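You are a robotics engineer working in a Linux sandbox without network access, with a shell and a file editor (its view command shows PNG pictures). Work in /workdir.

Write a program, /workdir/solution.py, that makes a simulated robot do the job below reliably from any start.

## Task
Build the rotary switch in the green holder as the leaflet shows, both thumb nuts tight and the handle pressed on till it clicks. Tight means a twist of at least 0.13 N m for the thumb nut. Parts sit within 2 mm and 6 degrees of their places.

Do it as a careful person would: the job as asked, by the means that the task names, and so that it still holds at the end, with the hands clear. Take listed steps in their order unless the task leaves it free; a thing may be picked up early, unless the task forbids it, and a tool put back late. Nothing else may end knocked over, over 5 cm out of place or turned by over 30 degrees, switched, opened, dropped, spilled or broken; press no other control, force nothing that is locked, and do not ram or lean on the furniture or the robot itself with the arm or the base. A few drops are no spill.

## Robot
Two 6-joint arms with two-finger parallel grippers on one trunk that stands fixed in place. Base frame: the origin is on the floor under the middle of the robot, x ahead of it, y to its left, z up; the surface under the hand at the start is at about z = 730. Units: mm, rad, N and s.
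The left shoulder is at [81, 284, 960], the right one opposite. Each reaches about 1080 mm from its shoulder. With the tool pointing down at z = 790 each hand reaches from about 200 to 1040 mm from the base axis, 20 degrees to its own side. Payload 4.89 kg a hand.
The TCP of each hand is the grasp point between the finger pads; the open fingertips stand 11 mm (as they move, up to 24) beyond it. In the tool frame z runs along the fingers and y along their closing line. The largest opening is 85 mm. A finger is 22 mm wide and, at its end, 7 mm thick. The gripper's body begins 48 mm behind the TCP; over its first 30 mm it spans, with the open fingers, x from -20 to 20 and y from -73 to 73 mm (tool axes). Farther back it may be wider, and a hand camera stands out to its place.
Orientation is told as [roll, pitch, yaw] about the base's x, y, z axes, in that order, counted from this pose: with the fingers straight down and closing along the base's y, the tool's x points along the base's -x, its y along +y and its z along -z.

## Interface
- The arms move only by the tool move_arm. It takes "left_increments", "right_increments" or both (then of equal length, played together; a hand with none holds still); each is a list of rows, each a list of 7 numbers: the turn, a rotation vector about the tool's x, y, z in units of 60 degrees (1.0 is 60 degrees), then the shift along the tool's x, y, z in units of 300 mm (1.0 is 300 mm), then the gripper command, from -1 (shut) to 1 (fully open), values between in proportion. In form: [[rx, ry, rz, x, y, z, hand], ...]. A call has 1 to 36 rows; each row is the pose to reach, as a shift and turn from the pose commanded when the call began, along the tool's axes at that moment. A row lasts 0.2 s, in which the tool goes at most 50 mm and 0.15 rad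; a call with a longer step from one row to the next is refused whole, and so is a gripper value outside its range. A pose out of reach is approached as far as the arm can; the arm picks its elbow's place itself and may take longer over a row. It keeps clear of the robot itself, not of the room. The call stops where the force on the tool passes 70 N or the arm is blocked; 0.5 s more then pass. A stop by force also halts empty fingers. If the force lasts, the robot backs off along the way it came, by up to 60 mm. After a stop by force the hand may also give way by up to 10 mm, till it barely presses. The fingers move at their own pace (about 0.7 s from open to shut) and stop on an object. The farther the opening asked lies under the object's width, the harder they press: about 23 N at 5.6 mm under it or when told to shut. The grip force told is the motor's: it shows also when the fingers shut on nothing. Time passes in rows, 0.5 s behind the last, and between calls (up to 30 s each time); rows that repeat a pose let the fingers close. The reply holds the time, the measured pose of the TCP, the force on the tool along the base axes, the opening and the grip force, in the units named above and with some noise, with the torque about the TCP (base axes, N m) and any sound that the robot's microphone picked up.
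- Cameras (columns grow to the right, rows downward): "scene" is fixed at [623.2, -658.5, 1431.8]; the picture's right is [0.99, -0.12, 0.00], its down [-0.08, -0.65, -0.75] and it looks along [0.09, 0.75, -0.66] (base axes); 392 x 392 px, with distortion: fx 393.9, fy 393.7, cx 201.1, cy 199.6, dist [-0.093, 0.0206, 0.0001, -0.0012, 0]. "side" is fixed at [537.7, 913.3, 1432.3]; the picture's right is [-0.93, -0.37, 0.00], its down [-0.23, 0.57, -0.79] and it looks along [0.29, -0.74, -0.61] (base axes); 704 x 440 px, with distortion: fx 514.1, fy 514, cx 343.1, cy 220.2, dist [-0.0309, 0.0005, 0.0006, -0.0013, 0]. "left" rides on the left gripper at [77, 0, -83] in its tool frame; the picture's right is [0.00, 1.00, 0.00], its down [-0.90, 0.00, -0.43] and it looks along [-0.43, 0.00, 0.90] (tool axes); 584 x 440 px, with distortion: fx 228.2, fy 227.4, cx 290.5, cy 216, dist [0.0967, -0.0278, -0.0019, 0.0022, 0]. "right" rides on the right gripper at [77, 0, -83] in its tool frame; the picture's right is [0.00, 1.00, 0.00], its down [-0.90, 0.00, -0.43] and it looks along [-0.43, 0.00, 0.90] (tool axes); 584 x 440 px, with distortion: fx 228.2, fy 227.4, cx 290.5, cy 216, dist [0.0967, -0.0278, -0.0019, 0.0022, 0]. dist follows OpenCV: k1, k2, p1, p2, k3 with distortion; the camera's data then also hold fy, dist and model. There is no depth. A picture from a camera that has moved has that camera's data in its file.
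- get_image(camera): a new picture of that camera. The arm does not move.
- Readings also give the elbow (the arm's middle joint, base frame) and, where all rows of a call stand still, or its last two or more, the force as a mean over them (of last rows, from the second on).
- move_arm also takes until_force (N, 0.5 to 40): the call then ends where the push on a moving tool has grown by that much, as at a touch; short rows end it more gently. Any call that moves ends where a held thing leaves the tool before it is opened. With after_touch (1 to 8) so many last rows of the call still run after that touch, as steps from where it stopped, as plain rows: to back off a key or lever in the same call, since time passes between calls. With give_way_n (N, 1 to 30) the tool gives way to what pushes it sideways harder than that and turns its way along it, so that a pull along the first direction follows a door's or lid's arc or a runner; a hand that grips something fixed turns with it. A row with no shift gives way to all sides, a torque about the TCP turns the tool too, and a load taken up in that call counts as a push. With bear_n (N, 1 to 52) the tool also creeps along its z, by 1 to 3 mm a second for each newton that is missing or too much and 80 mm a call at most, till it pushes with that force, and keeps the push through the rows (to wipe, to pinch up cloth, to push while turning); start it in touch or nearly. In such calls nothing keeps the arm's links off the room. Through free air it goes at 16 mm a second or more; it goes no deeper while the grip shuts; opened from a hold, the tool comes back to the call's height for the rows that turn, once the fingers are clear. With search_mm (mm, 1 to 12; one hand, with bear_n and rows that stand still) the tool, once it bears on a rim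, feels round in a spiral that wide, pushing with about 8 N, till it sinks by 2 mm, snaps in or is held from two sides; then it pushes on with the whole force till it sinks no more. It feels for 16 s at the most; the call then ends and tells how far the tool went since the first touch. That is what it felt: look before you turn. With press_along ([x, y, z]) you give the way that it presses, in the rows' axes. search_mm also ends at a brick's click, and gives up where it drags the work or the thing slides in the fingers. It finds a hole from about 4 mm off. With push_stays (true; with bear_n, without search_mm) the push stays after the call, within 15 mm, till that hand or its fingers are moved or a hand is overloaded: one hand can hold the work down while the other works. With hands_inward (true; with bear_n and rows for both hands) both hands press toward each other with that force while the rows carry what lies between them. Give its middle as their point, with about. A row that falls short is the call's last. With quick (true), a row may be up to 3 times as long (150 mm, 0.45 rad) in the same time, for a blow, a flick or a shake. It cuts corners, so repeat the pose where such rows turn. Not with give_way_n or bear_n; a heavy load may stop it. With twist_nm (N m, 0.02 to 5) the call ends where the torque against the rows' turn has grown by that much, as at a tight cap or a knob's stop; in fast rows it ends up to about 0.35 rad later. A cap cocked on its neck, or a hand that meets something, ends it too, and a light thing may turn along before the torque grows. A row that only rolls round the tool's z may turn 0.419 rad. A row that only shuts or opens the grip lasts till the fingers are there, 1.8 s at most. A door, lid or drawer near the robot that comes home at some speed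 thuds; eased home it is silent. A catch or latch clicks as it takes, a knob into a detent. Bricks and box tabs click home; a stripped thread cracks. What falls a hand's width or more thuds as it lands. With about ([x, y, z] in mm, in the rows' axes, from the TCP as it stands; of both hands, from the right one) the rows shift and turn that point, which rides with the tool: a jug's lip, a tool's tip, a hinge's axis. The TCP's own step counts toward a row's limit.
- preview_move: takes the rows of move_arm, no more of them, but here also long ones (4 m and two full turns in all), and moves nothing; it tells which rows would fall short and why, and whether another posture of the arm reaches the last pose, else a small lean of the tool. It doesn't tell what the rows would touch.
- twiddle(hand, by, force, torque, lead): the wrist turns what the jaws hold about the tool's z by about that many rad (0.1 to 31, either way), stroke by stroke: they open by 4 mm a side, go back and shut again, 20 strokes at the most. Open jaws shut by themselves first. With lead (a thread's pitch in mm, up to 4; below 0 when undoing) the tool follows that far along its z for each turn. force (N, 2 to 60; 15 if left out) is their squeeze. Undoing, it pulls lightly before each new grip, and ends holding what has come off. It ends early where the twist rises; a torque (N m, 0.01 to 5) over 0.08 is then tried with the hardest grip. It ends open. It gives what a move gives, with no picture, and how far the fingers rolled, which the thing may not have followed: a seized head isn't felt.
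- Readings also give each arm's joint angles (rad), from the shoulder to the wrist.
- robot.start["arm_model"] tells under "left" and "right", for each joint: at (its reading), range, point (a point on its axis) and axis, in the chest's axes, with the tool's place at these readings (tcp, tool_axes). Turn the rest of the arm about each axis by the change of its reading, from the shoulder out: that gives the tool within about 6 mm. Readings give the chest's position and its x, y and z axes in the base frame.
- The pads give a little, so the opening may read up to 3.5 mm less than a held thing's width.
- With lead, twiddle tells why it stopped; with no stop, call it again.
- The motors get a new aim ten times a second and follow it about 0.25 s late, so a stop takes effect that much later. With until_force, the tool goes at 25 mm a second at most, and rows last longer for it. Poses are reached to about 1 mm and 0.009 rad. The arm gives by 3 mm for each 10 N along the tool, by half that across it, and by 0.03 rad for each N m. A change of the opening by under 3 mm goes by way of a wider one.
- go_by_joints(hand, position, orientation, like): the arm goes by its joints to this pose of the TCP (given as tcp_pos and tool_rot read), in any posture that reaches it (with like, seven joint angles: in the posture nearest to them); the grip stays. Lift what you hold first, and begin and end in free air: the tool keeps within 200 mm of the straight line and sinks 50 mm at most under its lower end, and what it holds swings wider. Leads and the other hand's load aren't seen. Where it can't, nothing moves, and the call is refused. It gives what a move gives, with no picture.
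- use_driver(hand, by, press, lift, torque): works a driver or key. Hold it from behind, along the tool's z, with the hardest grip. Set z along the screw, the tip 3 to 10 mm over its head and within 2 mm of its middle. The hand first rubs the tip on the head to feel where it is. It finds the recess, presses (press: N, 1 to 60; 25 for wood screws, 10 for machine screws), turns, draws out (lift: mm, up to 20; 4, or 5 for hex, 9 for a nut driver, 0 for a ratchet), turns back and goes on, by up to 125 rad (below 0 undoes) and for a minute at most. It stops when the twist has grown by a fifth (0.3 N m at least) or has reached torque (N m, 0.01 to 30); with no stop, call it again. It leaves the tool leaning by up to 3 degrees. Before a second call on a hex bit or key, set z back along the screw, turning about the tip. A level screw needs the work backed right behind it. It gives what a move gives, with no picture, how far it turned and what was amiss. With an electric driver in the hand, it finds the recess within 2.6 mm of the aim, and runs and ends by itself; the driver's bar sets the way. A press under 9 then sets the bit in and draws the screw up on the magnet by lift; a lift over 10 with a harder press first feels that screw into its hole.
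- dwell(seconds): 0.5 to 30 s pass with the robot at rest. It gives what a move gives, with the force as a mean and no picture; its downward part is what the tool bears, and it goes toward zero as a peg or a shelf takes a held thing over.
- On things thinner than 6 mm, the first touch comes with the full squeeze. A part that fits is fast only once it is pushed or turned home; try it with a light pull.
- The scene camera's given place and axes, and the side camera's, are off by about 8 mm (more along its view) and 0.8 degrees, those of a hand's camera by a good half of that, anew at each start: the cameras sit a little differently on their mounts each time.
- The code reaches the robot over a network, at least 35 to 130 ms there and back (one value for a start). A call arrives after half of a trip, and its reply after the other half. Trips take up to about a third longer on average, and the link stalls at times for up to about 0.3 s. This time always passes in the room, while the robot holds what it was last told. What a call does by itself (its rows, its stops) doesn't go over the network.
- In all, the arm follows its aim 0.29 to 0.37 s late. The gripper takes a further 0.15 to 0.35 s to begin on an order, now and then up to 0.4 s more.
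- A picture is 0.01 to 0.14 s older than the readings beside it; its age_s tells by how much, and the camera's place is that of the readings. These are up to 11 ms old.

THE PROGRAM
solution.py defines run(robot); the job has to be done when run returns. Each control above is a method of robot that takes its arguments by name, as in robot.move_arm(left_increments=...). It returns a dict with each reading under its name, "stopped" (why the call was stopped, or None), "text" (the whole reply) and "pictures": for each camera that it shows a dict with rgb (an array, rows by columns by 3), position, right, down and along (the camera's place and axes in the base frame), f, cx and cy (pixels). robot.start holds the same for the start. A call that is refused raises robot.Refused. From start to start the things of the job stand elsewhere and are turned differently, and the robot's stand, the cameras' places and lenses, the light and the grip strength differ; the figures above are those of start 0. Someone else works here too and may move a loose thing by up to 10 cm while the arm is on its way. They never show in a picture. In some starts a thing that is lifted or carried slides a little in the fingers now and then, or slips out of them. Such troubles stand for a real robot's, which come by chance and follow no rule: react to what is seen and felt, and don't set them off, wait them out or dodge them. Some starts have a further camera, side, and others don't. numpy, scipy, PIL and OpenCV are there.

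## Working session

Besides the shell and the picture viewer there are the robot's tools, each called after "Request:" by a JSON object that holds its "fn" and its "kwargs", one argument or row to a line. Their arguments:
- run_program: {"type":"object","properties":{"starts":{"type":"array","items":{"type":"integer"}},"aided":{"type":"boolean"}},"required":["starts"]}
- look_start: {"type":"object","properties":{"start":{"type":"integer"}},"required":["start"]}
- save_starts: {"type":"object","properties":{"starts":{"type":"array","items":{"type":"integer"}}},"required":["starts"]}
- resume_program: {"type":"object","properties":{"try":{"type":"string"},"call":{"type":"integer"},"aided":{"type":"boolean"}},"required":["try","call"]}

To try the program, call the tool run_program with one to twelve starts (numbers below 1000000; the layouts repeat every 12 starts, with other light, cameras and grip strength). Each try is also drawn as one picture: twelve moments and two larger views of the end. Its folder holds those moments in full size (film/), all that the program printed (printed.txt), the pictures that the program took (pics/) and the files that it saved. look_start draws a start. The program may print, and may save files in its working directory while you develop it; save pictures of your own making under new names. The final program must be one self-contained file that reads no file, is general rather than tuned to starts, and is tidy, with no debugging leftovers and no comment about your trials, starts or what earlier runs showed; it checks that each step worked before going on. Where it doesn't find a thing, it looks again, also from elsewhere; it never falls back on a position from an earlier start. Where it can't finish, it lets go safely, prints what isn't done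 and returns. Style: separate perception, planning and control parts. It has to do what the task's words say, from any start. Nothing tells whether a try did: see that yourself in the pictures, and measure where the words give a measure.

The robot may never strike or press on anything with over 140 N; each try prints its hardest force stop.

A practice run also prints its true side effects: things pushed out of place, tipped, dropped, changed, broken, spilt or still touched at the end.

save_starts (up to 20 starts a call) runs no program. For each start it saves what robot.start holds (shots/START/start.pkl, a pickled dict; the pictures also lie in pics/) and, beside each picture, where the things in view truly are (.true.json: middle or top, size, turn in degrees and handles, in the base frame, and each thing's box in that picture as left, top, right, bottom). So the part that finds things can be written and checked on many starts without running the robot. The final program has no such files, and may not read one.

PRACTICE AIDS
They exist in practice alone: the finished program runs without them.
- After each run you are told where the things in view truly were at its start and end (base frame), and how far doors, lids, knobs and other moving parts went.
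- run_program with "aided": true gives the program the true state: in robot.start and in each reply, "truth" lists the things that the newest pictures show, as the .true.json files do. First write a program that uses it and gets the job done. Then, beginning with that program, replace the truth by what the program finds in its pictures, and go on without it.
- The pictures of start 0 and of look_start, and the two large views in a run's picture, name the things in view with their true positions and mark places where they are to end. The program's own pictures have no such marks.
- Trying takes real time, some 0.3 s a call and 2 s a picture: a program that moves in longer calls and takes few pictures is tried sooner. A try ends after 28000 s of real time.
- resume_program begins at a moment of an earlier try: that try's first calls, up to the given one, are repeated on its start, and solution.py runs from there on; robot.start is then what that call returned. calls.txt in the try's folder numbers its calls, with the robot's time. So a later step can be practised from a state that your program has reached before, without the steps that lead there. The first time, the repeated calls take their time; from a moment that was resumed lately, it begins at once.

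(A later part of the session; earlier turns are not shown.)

Request:
{"fn": "run_program", "kwargs": {
  "starts": [8004,8005,8006,8007,8008,8009,8010,8011,8012,8013,8014,8015]
}}

```text
start 8004: the program ran to its end; ended at 1751 s after 671 calls; force stops 0; side effects: none; picture: runs/026_start8004/film.png
truly, at the start (base frame, mm): rear plate middle [935.0, 50.0, 771.0], turned 5.0 degrees; flat spindle middle [955.0, -30.0, 778.0], turned -90.0 degrees; contact deck middle [708.0, 185.0, 737.0], turned 130.0 degrees; red cam middle [969.0, 144.0, 735.0], turned 146.0 degrees; contact bridge middle [766.0, 355.0, 735.0], turned 19.0 degrees; contact bridge middle [891.0, -202.0, 735.0], turned -154.0 degrees; contact deck middle [830.0, 462.0, 737.0], turned 13.0 degrees; yellow cam middle [689.0, 9.0, 735.0], turned -154.0 degrees; contact bridge middle [699.0, -164.0, 735.0], turned -95.0 degrees; contact bridge middle [985.0, -131.0, 735.0], turned 76.0 degrees; contact deck middle [882.0, 282.0, 737.0], turned -133.0 degrees; blue cam middle [833.0, -7.0, 735.0], turned -33.0 degrees; contact bridge middle [754.0, -15.0, 735.0], turned 95.0 degrees; contact bridge middle [641.0, -97.0, 735.0], turned 67.0 degrees; front plate middle [976.0, 531.0, 738.0], turned -42.0 degrees; marking plate middle [582.0, 276.0, 734.0], turned -152.0 degrees
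truly, at the end (base frame, mm): rear plate middle [840.0, 105.0, 781.0], turned -90.0 degrees; flat spindle middle [840.0, 104.0, 789.0], turned -90.0 degrees; contact deck middle [841.0, 105.0, 765.0], turned 90.0 degrees; red cam middle [840.0, 104.0, 774.0], turned -90.0 degrees; contact bridge middle [822.0, 105.0, 789.0], turned 91.0 degrees; contact bridge middle [822.0, 105.0, 774.0], turned -90.0 degrees; contact deck middle [841.0, 105.0, 780.0], turned -89.0 degrees; yellow cam middle [840.0, 105.0, 789.0], turned -90.0 degrees; contact bridge middle [860.0, 106.0, 789.0], turned 91.0 degrees; contact bridge middle [821.0, 105.0, 804.0], turned -89.0 degrees; contact deck middle [840.0, 105.0, 795.0], turned 90.0 degrees; blue cam middle [841.0, 105.0, 804.0], turned -90.0 degrees; contact bridge middle [860.0, 105.0, 774.0], turned -89.0 degrees; contact bridge middle [859.0, 106.0, 804.0], turned -89.0 degrees; front plate middle [840.0, 105.0, 811.0], turned -89.0 degrees; marking plate middle [840.0, 105.0, 818.0], turned 90.0 degrees
bridge 5: the bridge left the fingers
bridge 6: the bridge left the fingers

start 8005: the program ran to its end; ended at 1413 s after 587 calls; force stops 0; side effects: none; picture: runs/026_start8005/film.png
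truly, at the start (base frame, mm): rear plate middle [757.0, 225.0, 771.0], turned 14.0 degrees; flat spindle middle [905.0, -80.0, 778.0], turned -90.0 degrees; contact deck middle [623.0, 342.0, 737.0], turned -94.0 degrees; red cam middle [743.0, -198.0, 735.0], turned 49.0 degrees; contact bridge middle [701.0, -63.0, 735.0], turned -177.0 degrees; contact bridge middle [753.0, -311.0, 735.0], turned 129.0 degrees; contact deck middle [725.0, 413.0, 737.0], turned -145.0 degrees; yellow cam middle [598.0, -95.0, 735.0], turned 2.0 degrees; contact bridge middle [657.0, 25.0, 735.0], turned -159.0 degrees; contact bridge middle [818.0, -196.0, 735.0], turned -47.0 degrees; contact deck middle [889.0, 379.0, 737.0], turned -171.0 degrees; blue cam middle [883.0, -30.0, 735.0], turned 18.0 degrees; contact bridge middle [729.0, -147.0, 735.0], turned 74.0 degrees; contact bridge middle [897.0, -218.0, 735.0], turned 160.0 degrees; front plate middle [888.0, 172.0, 738.0], turned 91.0 degrees; marking plate middle [820.0, -79.0, 734.0], turned 82.0 degrees
truly, at the end (base frame, mm): rear plate middle [790.0, 54.0, 781.0], turned -90.0 degrees; flat spindle middle [790.0, 54.0, 789.0], turned -90.0 degrees; contact deck middle [790.0, 54.0, 795.0], turned 90.0 degrees; red cam middle [790.0, 54.0, 774.0], turned 90.0 degrees; contact bridge middle [809.0, 54.0, 789.0], turned 90.0 degrees; contact bridge middle [772.0, 54.0, 804.0], turned 90.0 degrees; contact deck middle [790.0, 54.0, 780.0], turned 90.0 degrees; yellow cam middle [790.0, 54.0, 789.0], turned 90.0 degrees; contact bridge middle [809.0, 54.0, 804.0], turned 90.0 degrees; contact bridge middle [771.0, 54.0, 789.0], turned -90.0 degrees; contact deck middle [791.0, 54.0, 765.0], turned 90.0 degrees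; blue cam middle [790.0, 55.0, 804.0], turned 90.0 degrees; contact bridge middle [771.0, 54.0, 774.0], turned 90.0 degrees; contact bridge middle [809.0, 54.0, 774.0], turned 90.0 degrees; front plate middle [790.0, 55.0, 811.0], turned 90.0 degrees; marking plate middle [790.0, 54.0, 818.0], turned 90.0 degrees

start 8006: the program ran to its end; ended at 1804 s after 693 calls; force stops 0; side effects: none; picture: runs/026_start8006/film.png
truly, at the start (base frame, mm): rear plate middle [706.0, 354.0, 771.0], turned 150.0 degrees; flat spindle middle [755.0, -80.0, 778.0], turned -90.0 degrees; contact deck middle [573.0, 352.0, 737.0], turned 46.0 degrees; red cam middle [670.0, 199.0, 735.0], turned 89.0 degrees; contact bridge middle [563.0, -116.0, 735.0], turned -67.0 degrees; contact bridge middle [349.0, -163.0, 735.0], turned -50.0 degrees; contact deck middle [755.0, 41.0, 737.0], turned 13.0 degrees; yellow cam middle [583.0, -354.0, 735.0], turned 126.0 degrees; contact bridge middle [866.0, -223.0, 735.0], turned 52.0 degrees; contact bridge middle [595.0, -100.0, 735.0], turned 151.0 degrees; contact deck middle [831.0, 441.0, 737.0], turned 80.0 degrees; blue cam middle [537.0, -190.0, 735.0], turned 43.0 degrees; contact bridge middle [384.0, -251.0, 735.0], turned 59.0 degrees; contact bridge middle [537.0, -35.0, 735.0], turned -147.0 degrees; front plate middle [743.0, 202.0, 738.0], turned 161.0 degrees; marking plate middle [540.0, 67.0, 734.0], turned -75.0 degrees
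truly, at the end (base frame, mm): rear plate middle [640.0, 55.0, 781.0], turned 90.0 degrees; flat spindle middle [640.0, 55.0, 789.0], turned -90.0 degrees; contact deck middle [640.0, 55.0, 765.0], turned -91.0 degrees; red cam middle [640.0, 55.0, 774.0], turned 90.0 degrees; contact bridge middle [660.0, 55.0, 789.0], turned 90.0 degrees; contact bridge middle [659.0, 55.0, 804.0], turned -90.0 degrees; contact deck middle [641.0, 55.0, 780.0], turned -90.0 degrees; yellow cam middle [640.0, 55.0, 789.0], turned 90.0 degrees; contact bridge middle [622.0, 55.0, 789.0], turned -90.0 degrees; contact bridge middle [622.0, 56.0, 774.0], turned -91.0 degrees; contact deck middle [640.0, 55.0, 795.0], turned -90.0 degrees; blue cam middle [640.0, 55.0, 804.0], turned -90.0 degrees; contact bridge middle [622.0, 56.0, 804.0], turned -90.0 degrees; contact bridge middle [659.0, 54.0, 774.0], turned 89.0 degrees; front plate middle [640.0, 56.0, 811.0], turned 90.0 degrees; marking plate middle [640.0, 55.0, 818.0], turned 90.0 degrees
rear plate: the rear plate left the fingers
marking plate: the marking plate left the fingers
marking plate: the marking plate left the fingers

start 8007: the program ran to its end; ended at 1595 s after 603 calls; force stops 0; side effects: none; picture: runs/026_start8007/film.png
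truly, at the start (base frame, mm): rear plate middle [598.0, 310.0, 771.0], turned -65.0 degrees; flat spindle middle [905.0, 20.0, 778.0], turned -90.0 degrees; contact deck middle [902.0, 517.0, 737.0], turned -168.0 degrees; red cam middle [928.0, 234.0, 735.0], turned 139.0 degrees; contact bridge middle [811.0, -46.0, 735.0], turned -156.0 degrees; contact bridge middle [893.0, 140.0, 735.0], turned 20.0 degrees; contact deck middle [656.0, 134.0, 737.0], turned 142.0 degrees; yellow cam middle [882.0, -80.0, 735.0], turned 107.0 degrees; contact bridge middle [740.0, -153.0, 735.0], turned 158.0 degrees; contact bridge middle [601.0, 45.0, 735.0], turned 45.0 degrees; contact deck middle [756.0, 338.0, 737.0], turned 31.0 degrees; blue cam middle [976.0, -170.0, 735.0], turned -38.0 degrees; contact bridge middle [760.0, 62.0, 735.0], turned 98.0 degrees; contact bridge middle [858.0, 279.0, 735.0], turned -105.0 degrees; front plate middle [893.0, 349.0, 738.0], turned -160.0 degrees; marking plate middle [877.0, 90.0, 734.0], turned 105.0 degrees
truly, at the end (base frame, mm): rear plate middle [790.0, 155.0, 781.0], turned -90.0 degrees; flat spindle middle [790.0, 155.0, 789.0], turned -90.0 degrees; contact deck middle [791.0, 155.0, 765.0], turned 90.0 degrees; red cam middle [790.0, 155.0, 774.0], turned 90.0 degrees; contact bridge middle [771.0, 154.0, 789.0], turned -90.0 degrees; contact bridge middle [810.0, 154.0, 774.0], turned -90.0 degrees; contact deck middle [791.0, 155.0, 795.0], turned 90.0 degrees; yellow cam middle [790.0, 155.0, 789.0], turned 90.0 degrees; contact bridge middle [809.0, 155.0, 804.0], turned 90.0 degrees; contact bridge middle [772.0, 155.0, 804.0], turned 90.0 degrees; contact deck middle [790.0, 154.0, 780.0], turned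 -90.0 degrees; blue cam middle [790.0, 155.0, 804.0], turned 90.0 degrees; contact bridge middle [809.0, 154.0, 789.0], turned -90.0 degrees; contact bridge middle [772.0, 154.0, 774.0], turned -90.0 degrees; front plate middle [790.0, 155.0, 811.0], turned 90.0 degrees; marking plate middle [790.0, 156.0, 818.0], turned -90.0 degrees
bridge 4: the bridge left the fingers
marking plate: the marking plate left the fingers

start 8008: the program ran to its end; ended at 3010 s after 1050 calls; force stops 0; side effects: none; picture: runs/026_start8008/film.png
truly, at the start (base frame, mm): rear plate middle [609.0, 206.0, 771.0], turned -39.0 degrees; flat spindle middle [905.0, -180.0, 778.0], turned -90.0 degrees; contact deck middle [905.0, -22.0, 737.0], turned 42.0 degrees; red cam middle [975.0, -314.0, 735.0], turned 9.0 degrees; contact bridge middle [795.0, -199.0, 735.0], turned -15.0 degrees; contact bridge middle [838.0, -273.0, 735.0], turned 57.0 degrees; contact deck middle [756.0, 257.0, 737.0], turned 163.0 degrees; yellow cam middle [1045.0, -316.0, 735.0], turned -145.0 degrees; contact bridge middle [853.0, -147.0, 735.0], turned 84.0 degrees; contact bridge middle [683.0, -19.0, 735.0], turned -58.0 degrees; contact deck middle [875.0, 302.0, 737.0], turned -63.0 degrees; blue cam middle [899.0, 53.0, 735.0], turned 108.0 degrees; contact bridge middle [836.0, 76.0, 735.0], turned 85.0 degrees; contact bridge middle [789.0, -268.0, 735.0], turned 94.0 degrees; front plate middle [673.0, 92.0, 738.0], turned -117.0 degrees; marking plate middle [846.0, 156.0, 734.0], turned -72.0 degrees
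truly, at the end (base frame, mm): rear plate middle [790.0, -45.0, 785.0], turned 90.0 degrees; flat spindle middle [793.0, -44.0, 793.0], turned -90.0 degrees; contact deck middle [788.0, -45.0, 770.0], turned 91.0 degrees; red cam middle [790.0, -44.0, 778.0], turned 90.0 degrees; contact bridge middle [676.0, -44.0, 734.0], turned -132.0 degrees; contact bridge middle [771.0, -45.0, 781.0], turned 91.0 degrees; contact deck middle [540.0, -44.0, 737.0], turned -90.0 degrees; yellow cam middle [793.0, -44.0, 792.0], turned -90.0 degrees; contact bridge middle [808.0, -45.0, 775.0], turned 92.0 degrees; contact bridge middle [812.0, -46.0, 789.0], turned 90.0 degrees; contact deck middle [791.0, -45.0, 784.0], turned -90.0 degrees; blue cam middle [899.0, 53.0, 735.0], turned 108.0 degrees; contact bridge middle [836.0, 76.0, 735.0], turned 85.0 degrees; contact bridge middle [789.0, -268.0, 735.0], turned 94.0 degrees; front plate middle [673.0, 92.0, 738.0], turned -117.0 degrees; marking plate middle [846.0, 156.0, 734.0], turned -72.0 degrees
deck 3: the deck 3 does not go into its seat
deck 3: the deck 3 does not go into its seat
deck 3: the deck 3 does not go into its seat
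deck 3: the deck 3 does not go into its seat
deck 3: the deck 3 does not go into its seat
deck 3: the deck 3 does not go into its seat
deck 3: the deck 3 does not go into its seat
deck 3: the deck left the fingers
deck 3: the deck 3 does not go into its seat
deck 3: the deck 3 does not go into its seat
deck 3: the deck 3 does not go into its seat
deck 3: the deck 3 does not go into its seat
deck 3: the deck 3 does not go into its seat
deck 3: the deck 3 does not go into its seat
deck 3: the deck 3 does not go into its seat
deck 3: the deck 3 does not go into its seat
deck 3: the deck 3 does not go into its seat
deck 3: the deck 3 does not go into its seat
deck 3: the deck 3 does not go into its seat
deck 3: the deck 3 does not go into its seat
Giving up: the deck 3 could not be fitted. Not done: deck 3, blue cam, bridge 5, bridge 6, front plate, thumb nut 1, thumb nut 2, marking plate, handle.

start 8009: the program ran to its end; ended at 1553 s after 634 calls; force stops 0; side effects: none; picture: runs/026_start8009/film.png
truly, at the start (base frame, mm): rear plate middle [636.0, -32.0, 771.0], turned -46.0 degrees; flat spindle middle [855.0, -130.0, 778.0], turned -90.0 degrees; contact deck middle [620.0, 97.0, 737.0], turned 4.0 degrees; red cam middle [858.0, -67.0, 735.0], turned 66.0 degrees; contact bridge middle [722.0, -317.0, 735.0], turned -166.0 degrees; contact bridge middle [708.0, -427.0, 735.0], turned 100.0 degrees; contact deck middle [805.0, 187.0, 737.0], turned 67.0 degrees; yellow cam middle [748.0, -150.0, 735.0], turned 18.0 degrees; contact bridge middle [726.0, -240.0, 735.0], turned 71.0 degrees; contact bridge middle [506.0, -214.0, 735.0], turned -103.0 degrees; contact deck middle [858.0, 356.0, 737.0], turned -148.0 degrees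; blue cam middle [848.0, 34.0, 735.0], turned 77.0 degrees; contact bridge middle [656.0, -161.0, 735.0], turned 26.0 degrees; contact bridge middle [682.0, -126.0, 735.0], turned 167.0 degrees; front plate middle [580.0, 378.0, 738.0], turned -79.0 degrees; marking plate middle [624.0, 247.0, 734.0], turned -28.0 degrees
truly, at the end (base frame, mm): rear plate middle [740.0, 4.0, 781.0], turned 90.0 degrees; flat spindle middle [740.0, 4.0, 789.0], turned -90.0 degrees; contact deck middle [739.0, 5.0, 795.0], turned 90.0 degrees; red cam middle [740.0, 4.0, 774.0], turned 90.0 degrees; contact bridge middle [758.0, 4.0, 789.0], turned 90.0 degrees; contact bridge middle [758.0, 5.0, 804.0], turned -89.0 degrees; contact deck middle [739.0, 5.0, 765.0], turned -90.0 degrees; yellow cam middle [740.0, 4.0, 789.0], turned 90.0 degrees; contact bridge middle [721.0, 4.0, 789.0], turned 89.0 degrees; contact bridge middle [720.0, 5.0, 804.0], turned -90.0 degrees; contact deck middle [740.0, 4.0, 780.0], turned 90.0 degrees; blue cam middle [740.0, 4.0, 804.0], turned 90.0 degrees; contact bridge middle [720.0, 4.0, 774.0], turned 90.0 degrees; contact bridge middle [758.0, 4.0, 774.0], turned -90.0 degrees; front plate middle [739.0, 5.0, 811.0], turned -90.0 degrees; marking plate middle [739.0, 5.0, 818.0], turned 90.0 degrees
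rear plate: the right hand did not get through (stopped in row 3 (right hand): the held thing left the tool; the commanded pose is now the measured one)

start 8010: the program ran to its end; ended at 1240 s after 494 calls; force stops 0; side effects: none; picture: runs/026_start8010/film.png
truly, at the start (base frame, mm): rear plate middle [613.0, -81.0, 771.0], turned 60.0 degrees; flat spindle middle [755.0, -80.0, 778.0], turned -90.0 degrees; contact deck middle [491.0, 236.0, 737.0], turned 12.0 degrees; red cam middle [543.0, -32.0, 735.0], turned -179.0 degrees; contact bridge middle [712.0, 153.0, 735.0], turned 75.0 degrees; contact bridge middle [706.0, 183.0, 735.0], turned 8.0 degrees; contact deck middle [606.0, 332.0, 737.0], turned -80.0 degrees; yellow cam middle [378.0, -48.0, 735.0], turned 61.0 degrees; contact bridge middle [905.0, -179.0, 735.0], turned -95.0 degrees; contact bridge middle [780.0, 17.0, 735.0], turned 36.0 degrees; contact deck middle [751.0, 398.0, 737.0], turned -10.0 degrees; blue cam middle [611.0, 184.0, 735.0], turned -7.0 degrees; contact bridge middle [736.0, -142.0, 735.0], turned -171.0 degrees; contact bridge middle [800.0, -181.0, 735.0], turned -64.0 degrees; front plate middle [428.0, 136.0, 738.0], turned 30.0 degrees; marking plate middle [719.0, 261.0, 734.0], turned 92.0 degrees
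truly, at the end (base frame, mm): rear plate middle [640.0, 55.0, 781.0], turned 90.0 degrees; flat spindle middle [640.0, 55.0, 789.0], turned -90.0 degrees; contact deck middle [641.0, 55.0, 795.0], turned -90.0 degrees; red cam middle [640.0, 55.0, 774.0], turned 90.0 degrees; contact bridge middle [659.0, 54.0, 804.0], turned 90.0 degrees; contact bridge middle [622.0, 55.0, 789.0], turned -91.0 degrees; contact deck middle [641.0, 56.0, 765.0], turned -90.0 degrees; yellow cam middle [640.0, 55.0, 789.0], turned 90.0 degrees; contact bridge middle [622.0, 55.0, 774.0], turned 90.0 degrees; contact deck middle [641.0, 55.0, 780.0], turned -90.0 degrees; blue cam middle [640.0, 55.0, 804.0], turned -90.0 degrees; contact bridge middle [660.0, 55.0, 774.0], turned 90.0 degrees; contact bridge middle [659.0, 55.0, 789.0], turned 90.0 degrees; front plate middle [640.0, 55.0, 811.0], turned 90.0 degrees; marking plate middle [641.0, 55.0, 818.0], turned 90.0 degrees; thumb nut middle [640.0, 86.0, 820.0], turned -127.0 degrees

start 8011: the program ran to its end; ended at 1809 s after 677 calls; force stops 0; side effects: none; picture: runs/026_start8011/film.png
truly, at the start (base frame, mm): rear plate middle [670.0, 134.0, 771.0], turned -41.0 degrees; flat spindle middle [905.0, -130.0, 778.0], turned -90.0 degrees; contact deck middle [593.0, 270.0, 737.0], turned -60.0 degrees; red cam middle [653.0, -15.0, 735.0], turned -4.0 degrees; contact bridge middle [808.0, -113.0, 735.0], turned -157.0 degrees; contact bridge middle [707.0, -59.0, 735.0], turned 165.0 degrees; contact deck middle [821.0, 269.0, 737.0], turned -53.0 degrees; yellow cam middle [783.0, -374.0, 735.0], turned -95.0 degrees; contact bridge middle [675.0, -168.0, 735.0], turned 12.0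 degrees; contact bridge middle [858.0, -80.0, 735.0], turned 46.0 degrees; contact deck middle [1048.0, 318.0, 737.0], turned 43.0 degrees; blue cam middle [690.0, 44.0, 735.0], turned 144.0 degrees; contact bridge middle [814.0, -153.0, 735.0], turned -48.0 degrees; contact bridge middle [880.0, 17.0, 735.0], turned 46.0 degrees; front plate middle [777.0, 160.0, 738.0], turned 84.0 degrees; marking plate middle [933.0, 239.0, 734.0], turned -101.0 degrees
truly, at the end (base frame, mm): rear plate middle [790.0, 5.0, 781.0], turned 90.0 degrees; flat spindle middle [790.0, 5.0, 789.0], turned -90.0 degrees; contact deck middle [789.0, 4.0, 765.0], turned -90.0 degrees; red cam middle [790.0, 5.0, 774.0], turned -90.0 degrees; contact bridge middle [771.0, 4.0, 804.0], turned 90.0 degrees; contact bridge middle [809.0, 4.0, 774.0], turned -90.0 degrees; contact deck middle [790.0, 4.0, 780.0], turned 91.0 degrees; yellow cam middle [790.0, 5.0, 789.0], turned -90.0 degrees; contact bridge middle [808.0, 4.0, 804.0], turned -90.0 degrees; contact bridge middle [771.0, 4.0, 789.0], turned -89.0 degrees; contact deck middle [789.0, 4.0, 795.0], turned 90.0 degrees; blue cam middle [790.0, 5.0, 804.0], turned 90.0 degrees; contact bridge middle [771.0, 4.0, 774.0], turned -90.0 degrees; contact bridge middle [809.0, 4.0, 789.0], turned 91.0 degrees; front plate middle [789.0, 4.0, 811.0], turned 90.0 degrees; marking plate middle [789.0, 4.0, 818.0], turned 90.0 degrees
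deck 2: the deck left the fingers
deck 3: the deck left the fingers

start 8012: the program ran to its end; ended at 2427 s after 874 calls; force stops 0; side effects: none; picture: runs/026_start8012/film.png
truly, at the start (base frame, mm): rear plate middle [700.0, 106.0, 771.0], turned -131.0 degrees; flat spindle middle [955.0, -130.0, 778.0], turned -90.0 degrees; contact deck middle [796.0, 331.0, 737.0], turned 141.0 degrees; red cam middle [739.0, -90.0, 735.0], turned 88.0 degrees; contact bridge middle [855.0, 256.0, 735.0], turned 95.0 degrees; contact bridge middle [977.0, -236.0, 735.0], turned 141.0 degrees; contact deck middle [619.0, 313.0, 737.0], turned 110.0 degrees; yellow cam middle [758.0, -296.0, 735.0], turned 43.0 degrees; contact bridge middle [677.0, -119.0, 735.0], turned 64.0 degrees; contact bridge middle [929.0, -286.0, 735.0], turned 29.0 degrees; contact deck middle [946.0, 231.0, 737.0], turned -31.0 degrees; blue cam middle [754.0, -242.0, 735.0], turned 37.0 degrees; contact bridge middle [851.0, -159.0, 735.0], turned 39.0 degrees; contact bridge middle [929.0, -355.0, 735.0], turned 100.0 degrees; front plate middle [965.0, -19.0, 738.0], turned 11.0 degrees; marking plate middle [720.0, -5.0, 734.0], turned 71.0 degrees
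truly, at the end (base frame, mm): rear plate middle [840.0, 5.0, 781.0], turned -90.0 degrees; flat spindle middle [840.0, 5.0, 789.0], turned -90.0 degrees; contact deck middle [840.0, 4.0, 780.0], turned 90.0 degrees; red cam middle [840.0, 5.0, 774.0], turned -90.0 degrees; contact bridge middle [821.0, 4.0, 789.0], turned 90.0 degrees; contact bridge middle [822.0, 4.0, 774.0], turned 90.0 degrees; contact deck middle [840.0, 4.0, 795.0], turned 90.0 degrees; contact bridge middle [860.0, 4.0, 804.0], turned -90.0 degrees; contact bridge middle [860.0, 4.0, 774.0], turned -89.0 degrees; contact deck middle [841.0, 4.0, 765.0], turned -90.0 degrees; blue cam middle [840.0, 5.0, 804.0], turned 90.0 degrees; contact bridge middle [859.0, 4.0, 789.0], turned -90.0 degrees; contact bridge middle [822.0, 4.0, 804.0], turned 90.0 degrees; front plate middle [840.0, 6.0, 811.0], turned 90.0 degrees; marking plate middle [840.0, 6.0, 818.0], turned 89.0 degrees; thumb nut middle [840.0, 36.0, 820.0], turned -113.0 degrees
rear plate: the front plate left the fingers
red cam: the fingers met something beside the red cam
red cam: the fingers met something beside the red cam
red cam: the fingers met something beside the red cam

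start 8013: the program ran to its end; ended at 1852 s after 741 calls; force stops 0; side effects: none; picture: runs/026_start8013/film.png
truly, at the start (base frame, mm): rear plate middle [686.0, 266.0, 771.0], turned -165.0 degrees; flat spindle middle [905.0, -30.0, 778.0], turned -90.0 degrees; contact deck middle [565.0, 349.0, 737.0], turned 92.0 degrees; red cam middle [666.0, 175.0, 735.0], turned 147.0 degrees; contact bridge middle [687.0, 3.0, 735.0], turned 47.0 degrees; contact bridge middle [891.0, 48.0, 735.0], turned -74.0 degrees; contact deck middle [767.0, 413.0, 737.0], turned -5.0 degrees; yellow cam middle [660.0, 97.0, 735.0], turned 68.0 degrees; contact bridge middle [753.0, 8.0, 735.0], turned 64.0 degrees; contact bridge middle [905.0, 108.0, 735.0], turned 160.0 degrees; contact deck middle [920.0, 450.0, 737.0], turned 160.0 degrees; blue cam middle [820.0, 207.0, 735.0], turned -66.0 degrees; contact bridge middle [918.0, -244.0, 735.0], turned 38.0 degrees; contact bridge middle [808.0, -31.0, 735.0], turned -86.0 degrees; front plate middle [843.0, 295.0, 738.0], turned -53.0 degrees; marking plate middle [598.0, 35.0, 734.0], turned -28.0 degrees
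truly, at the end (base frame, mm): rear plate middle [790.0, 105.0, 781.0], turned 90.0 degrees; contact deck middle [791.0, 105.0, 795.0], turned -90.0 degrees; red cam middle [790.0, 105.0, 774.0], turned 90.0 degrees; contact bridge middle [772.0, 106.0, 789.0], turned 90.0 degrees; contact deck middle [791.0, 105.0, 765.0], turned -90.0 degrees; yellow cam middle [790.0, 105.0, 789.0], turned 90.0 degrees; contact bridge middle [772.0, 105.0, 774.0], turned -90.0 degrees; contact bridge middle [810.0, 105.0, 804.0], turned -90.0 degrees; contact deck middle [790.0, 106.0, 780.0], turned 90.0 degrees; blue cam middle [791.0, 105.0, 804.0], turned -90.0 degrees; contact bridge middle [809.0, 106.0, 789.0], turned 90.0 degrees; front plate middle [790.0, 105.0, 811.0], turned -90.0 degrees; marking plate middle [790.0, 106.0, 818.0], turned -90.0 degrees; thumb nut middle [790.0, 74.0, 820.0], turned 146.0 degrees; thumb nut middle [790.0, 136.0, 820.0], turned 16.0 degrees; switch handle middle [790.0, 105.0, 836.0], turned 90.0 degrees
rear plate: the rear plate does not go into its seat
rear plate: the rear plate does not go into its seat
bridge 5: the bridge left the fingers

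start 8014: the program ran to its end; ended at 1561 s after 629 calls; force stops 0; side effects: none; picture: runs/026_start8014/film.png
truly, at the start (base frame, mm): rear plate middle [681.0, 119.0, 771.0], turned 95.0 degrees; flat spindle middle [955.0, -180.0, 778.0], turned -90.0 degrees; contact deck middle [728.0, -17.0, 737.0], turned -95.0 degrees; red cam middle [670.0, -121.0, 735.0], turned 67.0 degrees; contact bridge middle [699.0, -306.0, 735.0], turned 59.0 degrees; contact bridge middle [600.0, -148.0, 735.0], turned 2.0 degrees; contact deck middle [868.0, 117.0, 737.0], turned -135.0 degrees; yellow cam middle [940.0, -118.0, 735.0], turned 151.0 degrees; contact bridge middle [955.0, -273.0, 735.0], turned 53.0 degrees; contact bridge middle [985.0, -122.0, 735.0], turned 40.0 degrees; contact deck middle [828.0, 308.0, 737.0], turned -129.0 degrees; blue cam middle [865.0, -177.0, 735.0], turned -15.0 degrees; contact bridge middle [843.0, -430.0, 735.0], turned 177.0 degrees; contact bridge middle [866.0, -278.0, 735.0], turned -118.0 degrees; front plate middle [968.0, 79.0, 738.0], turned -78.0 degrees; marking plate middle [719.0, 210.0, 734.0], turned 37.0 degrees
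truly, at the end (base frame, mm): rear plate middle [840.0, -45.0, 781.0], turned 90.0 degrees; flat spindle middle [840.0, -45.0, 789.0], turned -90.0 degrees; contact deck middle [840.0, -45.0, 765.0], turned -89.0 degrees; contact bridge middle [821.0, -45.0, 774.0], turned -89.0 degrees; contact deck middle [841.0, -45.0, 780.0], turned 90.0 degrees; yellow cam middle [840.0, -45.0, 789.0], turned 90.0 degrees; contact bridge middle [859.0, -44.0, 774.0], turned 91.0 degrees; contact bridge middle [822.0, -45.0, 804.0], turned 90.0 degrees; contact deck middle [841.0, -45.0, 795.0], turned 90.0 degrees; blue cam middle [840.0, -45.0, 804.0], turned 90.0 degrees; contact bridge middle [860.0, -44.0, 804.0], turned 90.0 degrees; contact bridge middle [860.0, -45.0, 789.0], turned 90.0 degrees; front plate middle [841.0, -45.0, 811.0], turned 90.0 degrees; marking plate middle [841.0, -46.0, 818.0], turned 90.0 degrees; thumb nut middle [840.0, -76.0, 820.0], turned -116.0 degrees; thumb nut middle [840.0, -14.0, 820.0], turned -47.0 degrees

start 8015: the program ran to its end; ended at 1283 s after 561 calls; force stops 0; side effects: none; picture: runs/026_start8015/film.png
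truly, at the start (base frame, mm): rear plate middle [620.0, 74.0, 771.0], turned 92.0 degrees; flat spindle middle [905.0, -130.0, 778.0], turned -90.0 degrees; contact deck middle [619.0, 270.0, 737.0], turned -19.0 degrees; red cam middle [908.0, -195.0, 735.0], turned -133.0 degrees; contact bridge middle [687.0, -258.0, 735.0], turned 86.0 degrees; contact bridge middle [917.0, -332.0, 735.0], turned 126.0 degrees; contact deck middle [755.0, 184.0, 737.0], turned 57.0 degrees; yellow cam middle [779.0, -425.0, 735.0], turned 93.0 degrees; contact bridge middle [756.0, -206.0, 735.0], turned -177.0 degrees; contact bridge middle [824.0, -100.0, 735.0], turned 65.0 degrees; contact deck middle [972.0, 306.0, 737.0], turned -101.0 degrees; blue cam middle [647.0, -237.0, 735.0], turned -17.0 degrees; contact bridge middle [699.0, -60.0, 735.0], turned 167.0 degrees; contact bridge middle [873.0, -27.0, 735.0], turned -112.0 degrees; front plate middle [909.0, 95.0, 738.0], turned -68.0 degrees; marking plate middle [915.0, 210.0, 734.0], turned 123.0 degrees
truly, at the end (base frame, mm): rear plate middle [790.0, 5.0, 781.0], turned 90.0 degrees; flat spindle middle [790.0, 5.0, 789.0], turned -90.0 degrees; contact deck middle [790.0, 6.0, 780.0], turned 90.0 degrees; red cam middle [790.0, 6.0, 774.0], turned -90.0 degrees; contact deck middle [790.0, 5.0, 765.0], turned -90.0 degrees; contact bridge middle [809.0, 6.0, 789.0], turned 90.0 degrees; contact deck middle [790.0, 5.0, 795.0], turned 90.0 degrees; blue cam middle [790.0, 6.0, 804.0], turned -90.0 degrees; contact bridge middle [771.0, 6.0, 789.0], turned 90.0 degrees; contact bridge middle [772.0, 5.0, 804.0], turned 90.0 degrees; front plate middle [789.0, 5.0, 811.0], turned -90.0 degrees; marking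 plate middle [789.0, 6.0, 818.0], turned 90.0 degrees; thumb nut middle [790.0, 36.0, 820.0], turned -164.0 degrees; thumb nut middle [790.0, -26.0, 820.0], turned 47.0 degrees; switch handle middle [790.0, 5.0, 836.0], turned -90.0 degrees; yellow plug middle [651.0, -601.0, 736.0], turned -90.0 degrees
```

```bash
cd /workdir/dev; cat hl.sh lg.sh; grep -n "PLACED\|TROUBLE\|STEP\|SEARCH" ../runs/026_start8008/log.txt | head -42 | cut -c1-160
```

```text
#!/bin/bash
# hl.sh run pattern nlines [occurrence] : high-level lines only
awk -v p="$2" -v k="${4:-1}" '$0~p{c++} c>=k' /workdir/runs/$1*/log.txt | grep -v -E "^\S+ \S+     |STEP" | sed -E "s/ +/ /g; s/\[ /[/g; s/ cpu [0-9]+//; s/'//g; s/^\[[0-9]+ /[/; s/([0-9]{2,})\.[0-9] /\1 /g; s/([0-9]{2,})\.[0-9]?\]/\1]/g; s/\. / /g" | cut -c1-${W:-190} | head -$3
#!/bin/bash
# lg.sh run pattern nlines [occurrence]
awk -v p="$2" -v k="${4:-1}" '$0~p{c++} c>=k' /workdir/runs/$1*/log.txt | grep -v -E "/settle|^\S+ \S+      [a-z ]+ \[.* yaw" | sed -E 's/ T \[[^]]*\]//; s/; the commanded pose is now the measured one//; s/ +/ /g; s/\[ /[/g' | cut -c1-${W:-200} | head -$3
81:[58 164] STEP rear plate cpu 56
105:[77 233]   PLACED rear plate [0.18 0.54 0.08] [ 0.22  0.42 -0.04] 0.59
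106:[77 233] STEP spindle cpu 57
126:[92 261]   PLACED spindle [ 0.49  1.04 -0.49] [-0.08 -0.21 -0.37] 0.47
127:[92 261] STEP deck 1 cpu 58
153:[111 300]   PLACED deck [ 1.01 -0.82  0.34] [ 0.18 -0.01  0.19] 0.72
154:[111 300] STEP red cam cpu 59
174:[126 332]   PLACED red cam [ 0.29 -0.03 -0.09] [-0.07 -0.5  -0.11] 0.39
175:[126 332] STEP bridge 1 cpu 60
197:[143 363]   PLACED bridge [ 0.95 -0.29 -0.36] [ 0.08  0.19 -0.33] 0.64
198:[143 363] STEP bridge 2 cpu 60
226:[166 404]   PLACED bridge [-0.18 -0.66 -0.58] [-1.89  0.13  0.75] 0.55
227:[166 404] STEP deck 2 cpu 61
252:[186 450]   PLACED deck [ 0.67 -0.61  0.75] [-0.05 -0.15  0.13] 0.67
253:[186 450] STEP yellow cam cpu 63
272:[201 490] STEP yellow cam cpu 64
294:[218 521]   PLACED yellow cam [ 0.3  -0.07 -0.29] [ 0.41 -0.1   0.02] 0.65
295:[218 521] STEP bridge 3 cpu 65
325:[240 570]   PLACED bridge [ 0.28 -0.45  0.41] [ 1.74 -0.34  2.45] 0.31
326:[240 570] STEP bridge 4 cpu 66
357:[264 625]   PLACED bridge [ 0.5  -0.97  0.03] [1.69 0.16 0.72] 0.33
358:[264 625] STEP deck 3 cpu 66
397:[292 711]  TROUBLE the deck 3 does not go into its seat
420:[311 759] STEP deck 3 cpu 72
456:[336 837]  TROUBLE the deck 3 does not go into its seat
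475:[351 879] STEP deck 3 cpu 78
507:[372 953]  TROUBLE the deck 3 does not go into its seat
527:[388 996] STEP deck 3 cpu 84
570:[414 1085]  TROUBLE the deck 3 does not go into its seat
589:[429 1128] STEP deck 3 cpu 90
624:[453 1204]  TROUBLE the deck 3 does not go into its seat
646:[471 1250] STEP deck 3 cpu 96
686:[500 1331]  TROUBLE the deck 3 does not go into its seat
706:[516 1375] STEP deck 3 cpu 101
743:[542 1453]  TROUBLE the deck 3 does not go into its seat
749:[545 1462]  TROUBLE the deck left the fingers
754:[548 1467]  SEARCH deck [538.4 -44.1 763.8] yaw 90 tilt 0 sc 1.00
785:[571 1551] STEP deck 3 cpu 122
818:[593 1627]  TROUBLE the deck 3 does not go into its seat
838:[609 1670] STEP deck 3 cpu 128
873:[633 1747]  TROUBLE the deck 3 does not go into its seat
892:[648 1790] STEP deck 3 cpu 135
```

```bash
cd /workdir/dev; W=170 ./lg.sh 026_start8008 "STEP bridge 3" 135 | grep -v "travel\|LOOK.*examine" | cut -c1-170 | head -100
```

```text
[218 521] STEP bridge 3 cpu 65
[218 521] TAKE bridge [682.2 -18.7 735.3] yaw -58 tilt 0 sc 0.68 right w 16.0 open 38 lean [0. 0.] cost 0.0 cpu 65
[220 527] LOOK 046_bridge3_look_at
[220 527] SEEN ('bridge', '[0.13 0.75 -0. ] [0. 0. -0.68]', 0.67)
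[223 532] r _take/feel 3 {'until_force': 6} p [676.8 -22.4 758.5] F [0. 0.7 -0.2] gap 38.6 0.0 
[227 536] r grasp/set_gap 1 p [677. -21.3 758.7] F [-0.1 0.4 0.7] gap 16.1 24.9 
[228 537] r _bring/shift 3 p [677.8 -22.1 773. ] F [0.1 -0.4 0. ] gap 16.1 25.2 
[230 544] LOOK 047_bridge3_bring
[231 548] r _line_up/feel 4 {'until_force': 6} p [815. -44.8 819.9] F [0.2 -0.6 1.2] gap 16.1 24.7 
[233 549] over [0.13 0.3 5.7 ]
[234 550] r _sink/feel 3 {'until_force': 6} p [815.2 -44.6 816.6] F [-0.4 0.5 1.3] gap 16.1 24.7 stopped in row 2 (right hand): force
[234 550] over [0.03 0.34 4.6 ]
[235 563] r _sink/search_downward 3 {'bear_n': 8, 'search_mm': 3} p [812.9 -44. 812.1] F [1.7 1.4 1.7] gap 16.1 24.9 the right tool went since the first touch: [-2.5, 0.6
[235 563] over [-2.07 0.97 0.05]
[235 563] over [-2.07 0.97 0.05]
[236 564] r _sink/feel 3 {'until_force': 6} p [813. -44.2 812.1] F [1.4 -0.1 1.2] gap 16.1 25.0 stopped in row 3 (right hand): force
[236 564] over [-2.03 0.73 0.07]
[237 566] r let_go/set_gap 1 p [813. -44.3 812.1] F [-0.2 -0.1 -0.6] gap 21.8 0.1 
[238 568] r _rise_over_switch/shift 7 p [813.1 -45.6 879.7] F [1.1 0.2 1.1] gap 21.8 0.0 
[239 570] r _fit/set_gap 1 p [813.1 -45.6 879.7] F [-0.3 0. 0.2] gap 84.7 0.0 
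[240 570] LOOK 048_bridge3_confirm
[240 570] PLACED bridge [0.28 -0.45 0.41] [1.74 -0.34 2.45] 0.31
[240 570] STEP bridge 4 cpu 66
[240 570] TAKE bridge [794.7 -198.3 735.3] yaw -15 tilt 0 sc 0.67 right w 16.0 open 38 lean [0. -0.] cost 0.2 cpu 66
[242 576] LOOK 049_bridge4_look_at
[242 576] SEEN ('bridge', '[0.2 0.9 0. ] [-0. -0. 0.83]', 0.68)
[246 582] r _take/feel 3 {'until_force': 6} p [792.9 -204.3 759.6] F [-0.7 0. 0.3] gap 38.2 0.2 
[249 586] r grasp/set_gap 1 p [794.1 -203.6 758.9] F [0.1 0.1 0.1] gap 17.7 24.8 
[250 587] r _bring/shift 3 p [793.6 -204.8 771.3] F [-0.3 0.3 -0.3] gap 17.7 25.2 
[252 592] LOOK 050_bridge4_bring
[256 598] r _line_up/feel 4 {'until_force': 6} p [763.8 -42.6 818.7] F [0. 0.4 -0.1] gap 17.7 24.6 
[258 600] over [-0.39 -0.15 6.38]
[259 601] r _sink/feel 3 {'until_force': 6} p [763.3 -44.2 815.4] F [-0.8 -0.8 0.9] gap 15.7 24.6 stopped in row 2 (right hand): force
[259 601] over [-0.09 0.05 3.08]
[260 619] r _sink/search_downward 3 {'bear_n': 8, 'search_mm': 3} p [760.5 -43.6 814.4] F [2.3 -3.9 6.3] gap 15.7 24.6 the right tool went since the first touch: [-2.7, 0
[260 619] over [-2.63 0.45 2.13]
[260 619] over [-2.63 0.45 2.13]
[261 620] r let_go/set_gap 1 p [760.5 -43.4 814.7] F [-0.4 -0.5 -0.2] gap 22.1 0.1 
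[262 623] r _rise_over_switch/shift 7 p [758.2 -42.6 875.3] F [-0.3 0.6 0. ] gap 22.1 0.0 
[263 625] r _fit/set_gap 1 p [758.2 -42.6 875.2] F [-0.1 0.9 0.1] gap 85.1 0.0 
[264 625] LOOK 051_bridge4_confirm
[264 625] PLACED bridge [0.5 -0.97 0.03] [1.69 0.16 0.72] 0.33
[264 625] STEP deck 3 cpu 66
[264 625] TAKE deck [756. 256.9 737.5] yaw 163 tilt 0 sc 0.68 left w 56.0 open 78 lean [0. -0.] cost 0.8 cpu 67
[268 641] LOOK 052_deck3_look_at
[268 641] SEEN ('deck', '[-0.08 -0.02 0. ] [-0. -0. 0.02]', 0.73)
[270 646] l _take/feel 3 {'until_force': 6} p [755.9 256.2 759.3] F [-0.1 -0.4 0.2] gap 78.5 0.1 
[272 648] l grasp/set_gap 1 p [756.3 257.2 758.4] F [1.5 -0.2 -0.7] gap 56.0 24.7 
[273 650] l _bring/shift 3 p [756. 257.1 772.3] F [-0.5 0.3 -1. ] gap 56.0 24.8 
[276 658] l _line_up/feel 3 {'until_force': 6} p [789.6 -45.7 863.7] F [-1.1 0.3 -0.2] gap 56.0 24.7 
[282 664] over [0.45 0.29 47.2 ]
[283 666] l _sink/feel 4 {'until_force': 6} p [790.5 -45.3 827.5] F [0.4 0.4 1. ] gap 56.0 24.7 stopped in row 2 (left hand): force
[283 666] over [1.02 -0.11 11.1 ]
[284 683] l _sink/search_downward 3 {'bear_n': 8, 'search_mm': 3} p [790.8 -43.7 826.4] F [-1.3 -0.6 6.3] gap 56.0 24.9 the left tool went since the first touch: [0.2, 1.
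[284 683] over [0.76 1.22 10. ]
[284 683] over [0.76 1.22 10. ]
[285 686] l _draw_out/draw_up 9 p [790. -43.3 863.1] F [-0.3 -0.2 -0.4] gap 56.0 24.8 
[287 688] l _line_up/feel 3 {'until_force': 6} p [790.4 -44.5 863.3] F [-0.3 -0.5 -0.8] gap 56.0 24.2 
[290 691] over [-0.43 -0.1 47.1 ]
[291 694] l _sink/feel 4 {'until_force': 6} p [789.2 -44.9 827.3] F [0.5 0.1 1.6] gap 56.0 24.8 stopped in row 2 (left hand): force
[291 694] over [-0.33 0.2 10.9 ]
[292 711] l _sink/search_downward 3 {'bear_n': 8, 'search_mm': 4.5} p [781.1 -46.8 827.3] F [7.6 5.8 7.1] gap 56.0 24.6 the left tool went since the first touch: [-8.2, -
[292 711] over [-8.01 -1.53 10.91]
[292 711] over [-8.01 -1.53 10.91]
[292 711] TROUBLE the deck 3 does not go into its seat
[292 711] RECOVER
[293 712] l _draw_out/draw_up 2 p [781.2 -46.6 827.1] F [5.6 6. 7.2] gap 56.0 24.1 
[294 713] l _draw_out/draw_up 2 p [781.2 -46.6 827. ] F [5.9 4.5 5.7] gap 56.0 24.5 
[295 714] l _draw_out/draw_up 2 p [781.9 -46.5 826.9] F [3.7 3.7 5.5] gap 56.0 24.4 
[296 716] l _draw_out/draw_up 2 p [782.3 -46.2 826.7] F [2.7 2.4 6.3] gap 56.0 24.3 
[297 718] l _draw_out/draw_up 10 p [780.4 -47.3 864.7] F [0.5 0.3 -0.3] gap 56.0 24.5 
[297 718] PUT [539.6 -44.9 730. ] yaw 90 tilt 0 False
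[300 729] l _put_down/feel 3 {'until_force': 4} p [540.3 -44.5 758.7] F [-0.5 0.1 1. ] gap 56.0 25.0 stopped in row 1 (left hand): force
[301 731] l let_go/set_gap 1 p [540.3 -44.5 758.7] F [0.2 0.2 0.3] gap 70.9 0.0 
[302 732] l _put_down/shift 4 p [539.6 -45.4 781.3] F [0.6 0.1 -0.5] gap 70.9 0.1 
[311 759] EXAMINE deck [539.6 -44.9 737.4] yaw 90 tilt 0 sc 1.00 -> deck [539.7 -44. 737.4] yaw 90 tilt 0 sc 0.64 cpu 72
[311 759] STEP deck 3 cpu 72
[311 759] TAKE deck [539.7 -44. 737.4] yaw 90 tilt 0 sc 0.64 left w 56.0 open 78 lean [-0. -0.] cost 0.2 cpu 72
[314 772] LOOK 057_deck3_look_at
[314 772] SEEN ('deck', '[0.01 0.09 0. ] [-0. 0. -0.04]', 0.69)
[316 777] l _take/feel 3 {'until_force': 6} p [539.3 -43.9 758.5] F [0.3 -0.4 -0.3] gap 78.4 0.0 
[317 779] l grasp/set_gap 1 p [539.4 -43.9 758.7] F [-0.2 -0.2 2.7] gap 56.0 24.3 
[318 780] l _bring/shift 3 p [538.9 -43.3 772. ] F [0.6 0.4 0.2] gap 56.0 25.5 
[320 787] l _line_up/feel 3 {'until_force': 6} p [789.3 -45.1 864.1] F [-0.3 0.2 -0.5] gap 56.0 24.4 
[323 790] over [0.11 0.51 47.2 ]
[324 791] l _sink/feel 4 {'until_force': 6} p [790.1 -44.7 857.9] F [0.9 1.8 1.5] gap 56.0 24.7 stopped in row 1 (left hand): force
[324 791] over [0.51 0.11 41.4 ]
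[325 809] l _sink/search_downward 3 {'bear_n': 8, 'search_mm': 3} p [788. -44.5 857.7] F [0.8 0.1 8.3] gap 56.0 25.1 the left tool went since the first touch: [-1.6, -0.4
[325 809] over [-1.3 0.32 41.2 ]
[325 809] over [-1.3 0.32 41.2 ]
[326 810] l _draw_out/draw_up 4 p [787.1 -44.1 862. ] F [0.6 0.2 0.1] gap 56.0 24.9 
[328 812] l _line_up/feel 3 {'until_force': 6} p [790.3 -45.4 863.4] F [0.7 -0.8 -0.7] gap 56.0 25.1 
[334 818] over [-0.49 -0.33 47.2 ]
[335 820] l _sink/feel 4 {'until_force': 6} p [789.7 -45.1 858.2] F [-0.2 -0.2 1.5] gap 56.0 24.7 stopped in row 1 (left hand): force
[335 820] over [-0.29 -0.23 41.7 ]
[336 837] l _sink/search_downward 3 {'bear_n': 8, 'search_mm': 4.5} p [794.2 -43.4 857.5] F [-1. 0.2 8. ] gap 56.0 25.0 the left tool went since the first touch: [4.0, 1.
[336 837] over [4.3 1.44 41. ]
[336 837] over [4.3 1.44 41. ]
[336 837] TROUBLE the deck 3 does not go into its seat
[336 837] RECOVER
```

```bash
cd /workdir/dev; cat show.py; ls ../runs/026_start8008/v | sed -n 28,70p | tr '\n' ' '
```

```text
from off import *
ALL={s.name:s for s in (*SHAPES.values(),HOLDER,STAND)}
def things(L): return [Thing(ALL.get(n) or next(s for s in EVERY if s.name==n),Pose(p,R),sc) for n,p,R,sc in L or []]
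EVERY=[v for v in globals().values() if isinstance(v,Shape)]
def pvf(f):
    p=pickle.load(open(f,'rb')); m=CameraMount(); a=p['mount']; p['rgb']=cv2.imdecode(p['png'],1)
    m.told=Pose(a[0],a[1]); m.offset=a[2]; m.correction=Pose(a[3],a[4]); v=View(p,m,p['gap']); v.raw=p; v.name=os.path.basename(f)[:-4]
    v.settled=things(p['settled']); v.loose=things(p['loose']); v.load=(things(p['load']) or [None])[0]; v.run=f.split('/')[-3]
    return v
def pvs(run,name): return [pvf(f) for f in sorted(glob.glob(f'/workdir/runs/{run}*/v/{name}*.pkl'))]
def pv(run,name): return pvs(run,name)[0]
def crop(v,z=2,box=(170,140,410,380),gain=1.3):
    im=v.rgb[box[1]:box[3],box[0]:box[2],::-1][::-1,::-1]
    return label(np.ascontiguousarray(np.clip(cv2.resize(im,None,fx=z,fy=z,interpolation=cv2.INTER_CUBIC)*gain,0,255).astype(np.uint8)),v.run[-2:]+' '+v.name)
def around(v,p,r=40,px=300,gain=1.3):
    c=v.project(np.array([p]))[0]; s=px/(2*r); A=np.array([[-s,0,px/2+s*c[0]],[0,-s,px/2+s*c[1]]])
    return label(np.clip(cv2.warpAffine(v.rgb[:,:,::-1].copy(),A,(px,px),flags=cv2.INTER_CUBIC)*gain,0,255).astype(np.uint8),v.run[-2:]+' '+v.name)
if __name__=='__main__':
    save([crop(v,1.6) for a in sys.argv[1:] for v in pvs(*a.split('/'))],4)
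def bench_of(v,drop_last=True):
    B=Bench(v.settled[0],Thing(LEAFLET,Pose(v.raw['leaflet'],LEAFLET_AXES))); B.stand=v.settled[1]; B.fitted=v.settled[2:]; B.loose=v.loose[:-1] if drop_last else list(v.loose); return B
def ft(t): return t and f'{t.shape.name} {t.middle.round(1)} yaw {np.degrees(t.pose.yaw):.0f} tilt {np.degrees(t.pose.tilt):.0f} sc {t.score:.2f}'
028_rearplate_confirm.pkl 029_spindle_look_at.pkl 030_spindle_confirm.pkl 031_deck1_look_at.pkl 032_deck1_confirm.pkl 033_redcam_look_at.pkl 034_redcam_confirm.pkl 035_bridge1_look_at.pkl 036_bridge1_bring.pkl 037_bridge1_confirm.pkl 038_bridge2_look_at.pkl 039_bridge2_bring.pkl 040_bridge2_confirm.pkl 041_deck2_look_at.pkl 042_deck2_confirm.pkl 043_yellowcam_look_at.pkl 044_yellowcam_look_at.pkl 045_yellowcam_confirm.pkl 046_bridge3_look_at.pkl 047_bridge3_bring.pkl 048_bridge3_confirm.pkl 049_bridge4_look_at.pkl 050_bridge4_bring.pkl 051_bridge4_confirm.pkl 052_deck3_look_at.pkl 053_deck3_examine.pkl 054_deck3_examine.pkl 055_deck3_examine.pkl 056_deck3_examine.pkl 057_deck3_look_at.pkl 058_deck3_examine.pkl 059_deck3_examine.pkl 060_deck3_examine.pkl 061_deck3_examine.pkl 062_deck3_look_at.pkl 063_deck3_examine.pkl 064_deck3_examine.pkl 065_deck3_examine.pkl 066_deck3_examine.pkl 067_deck3_look_at.pkl 068_deck3_examine.pkl 069_deck3_examine.pkl 070_deck3_examine.pkl 
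```

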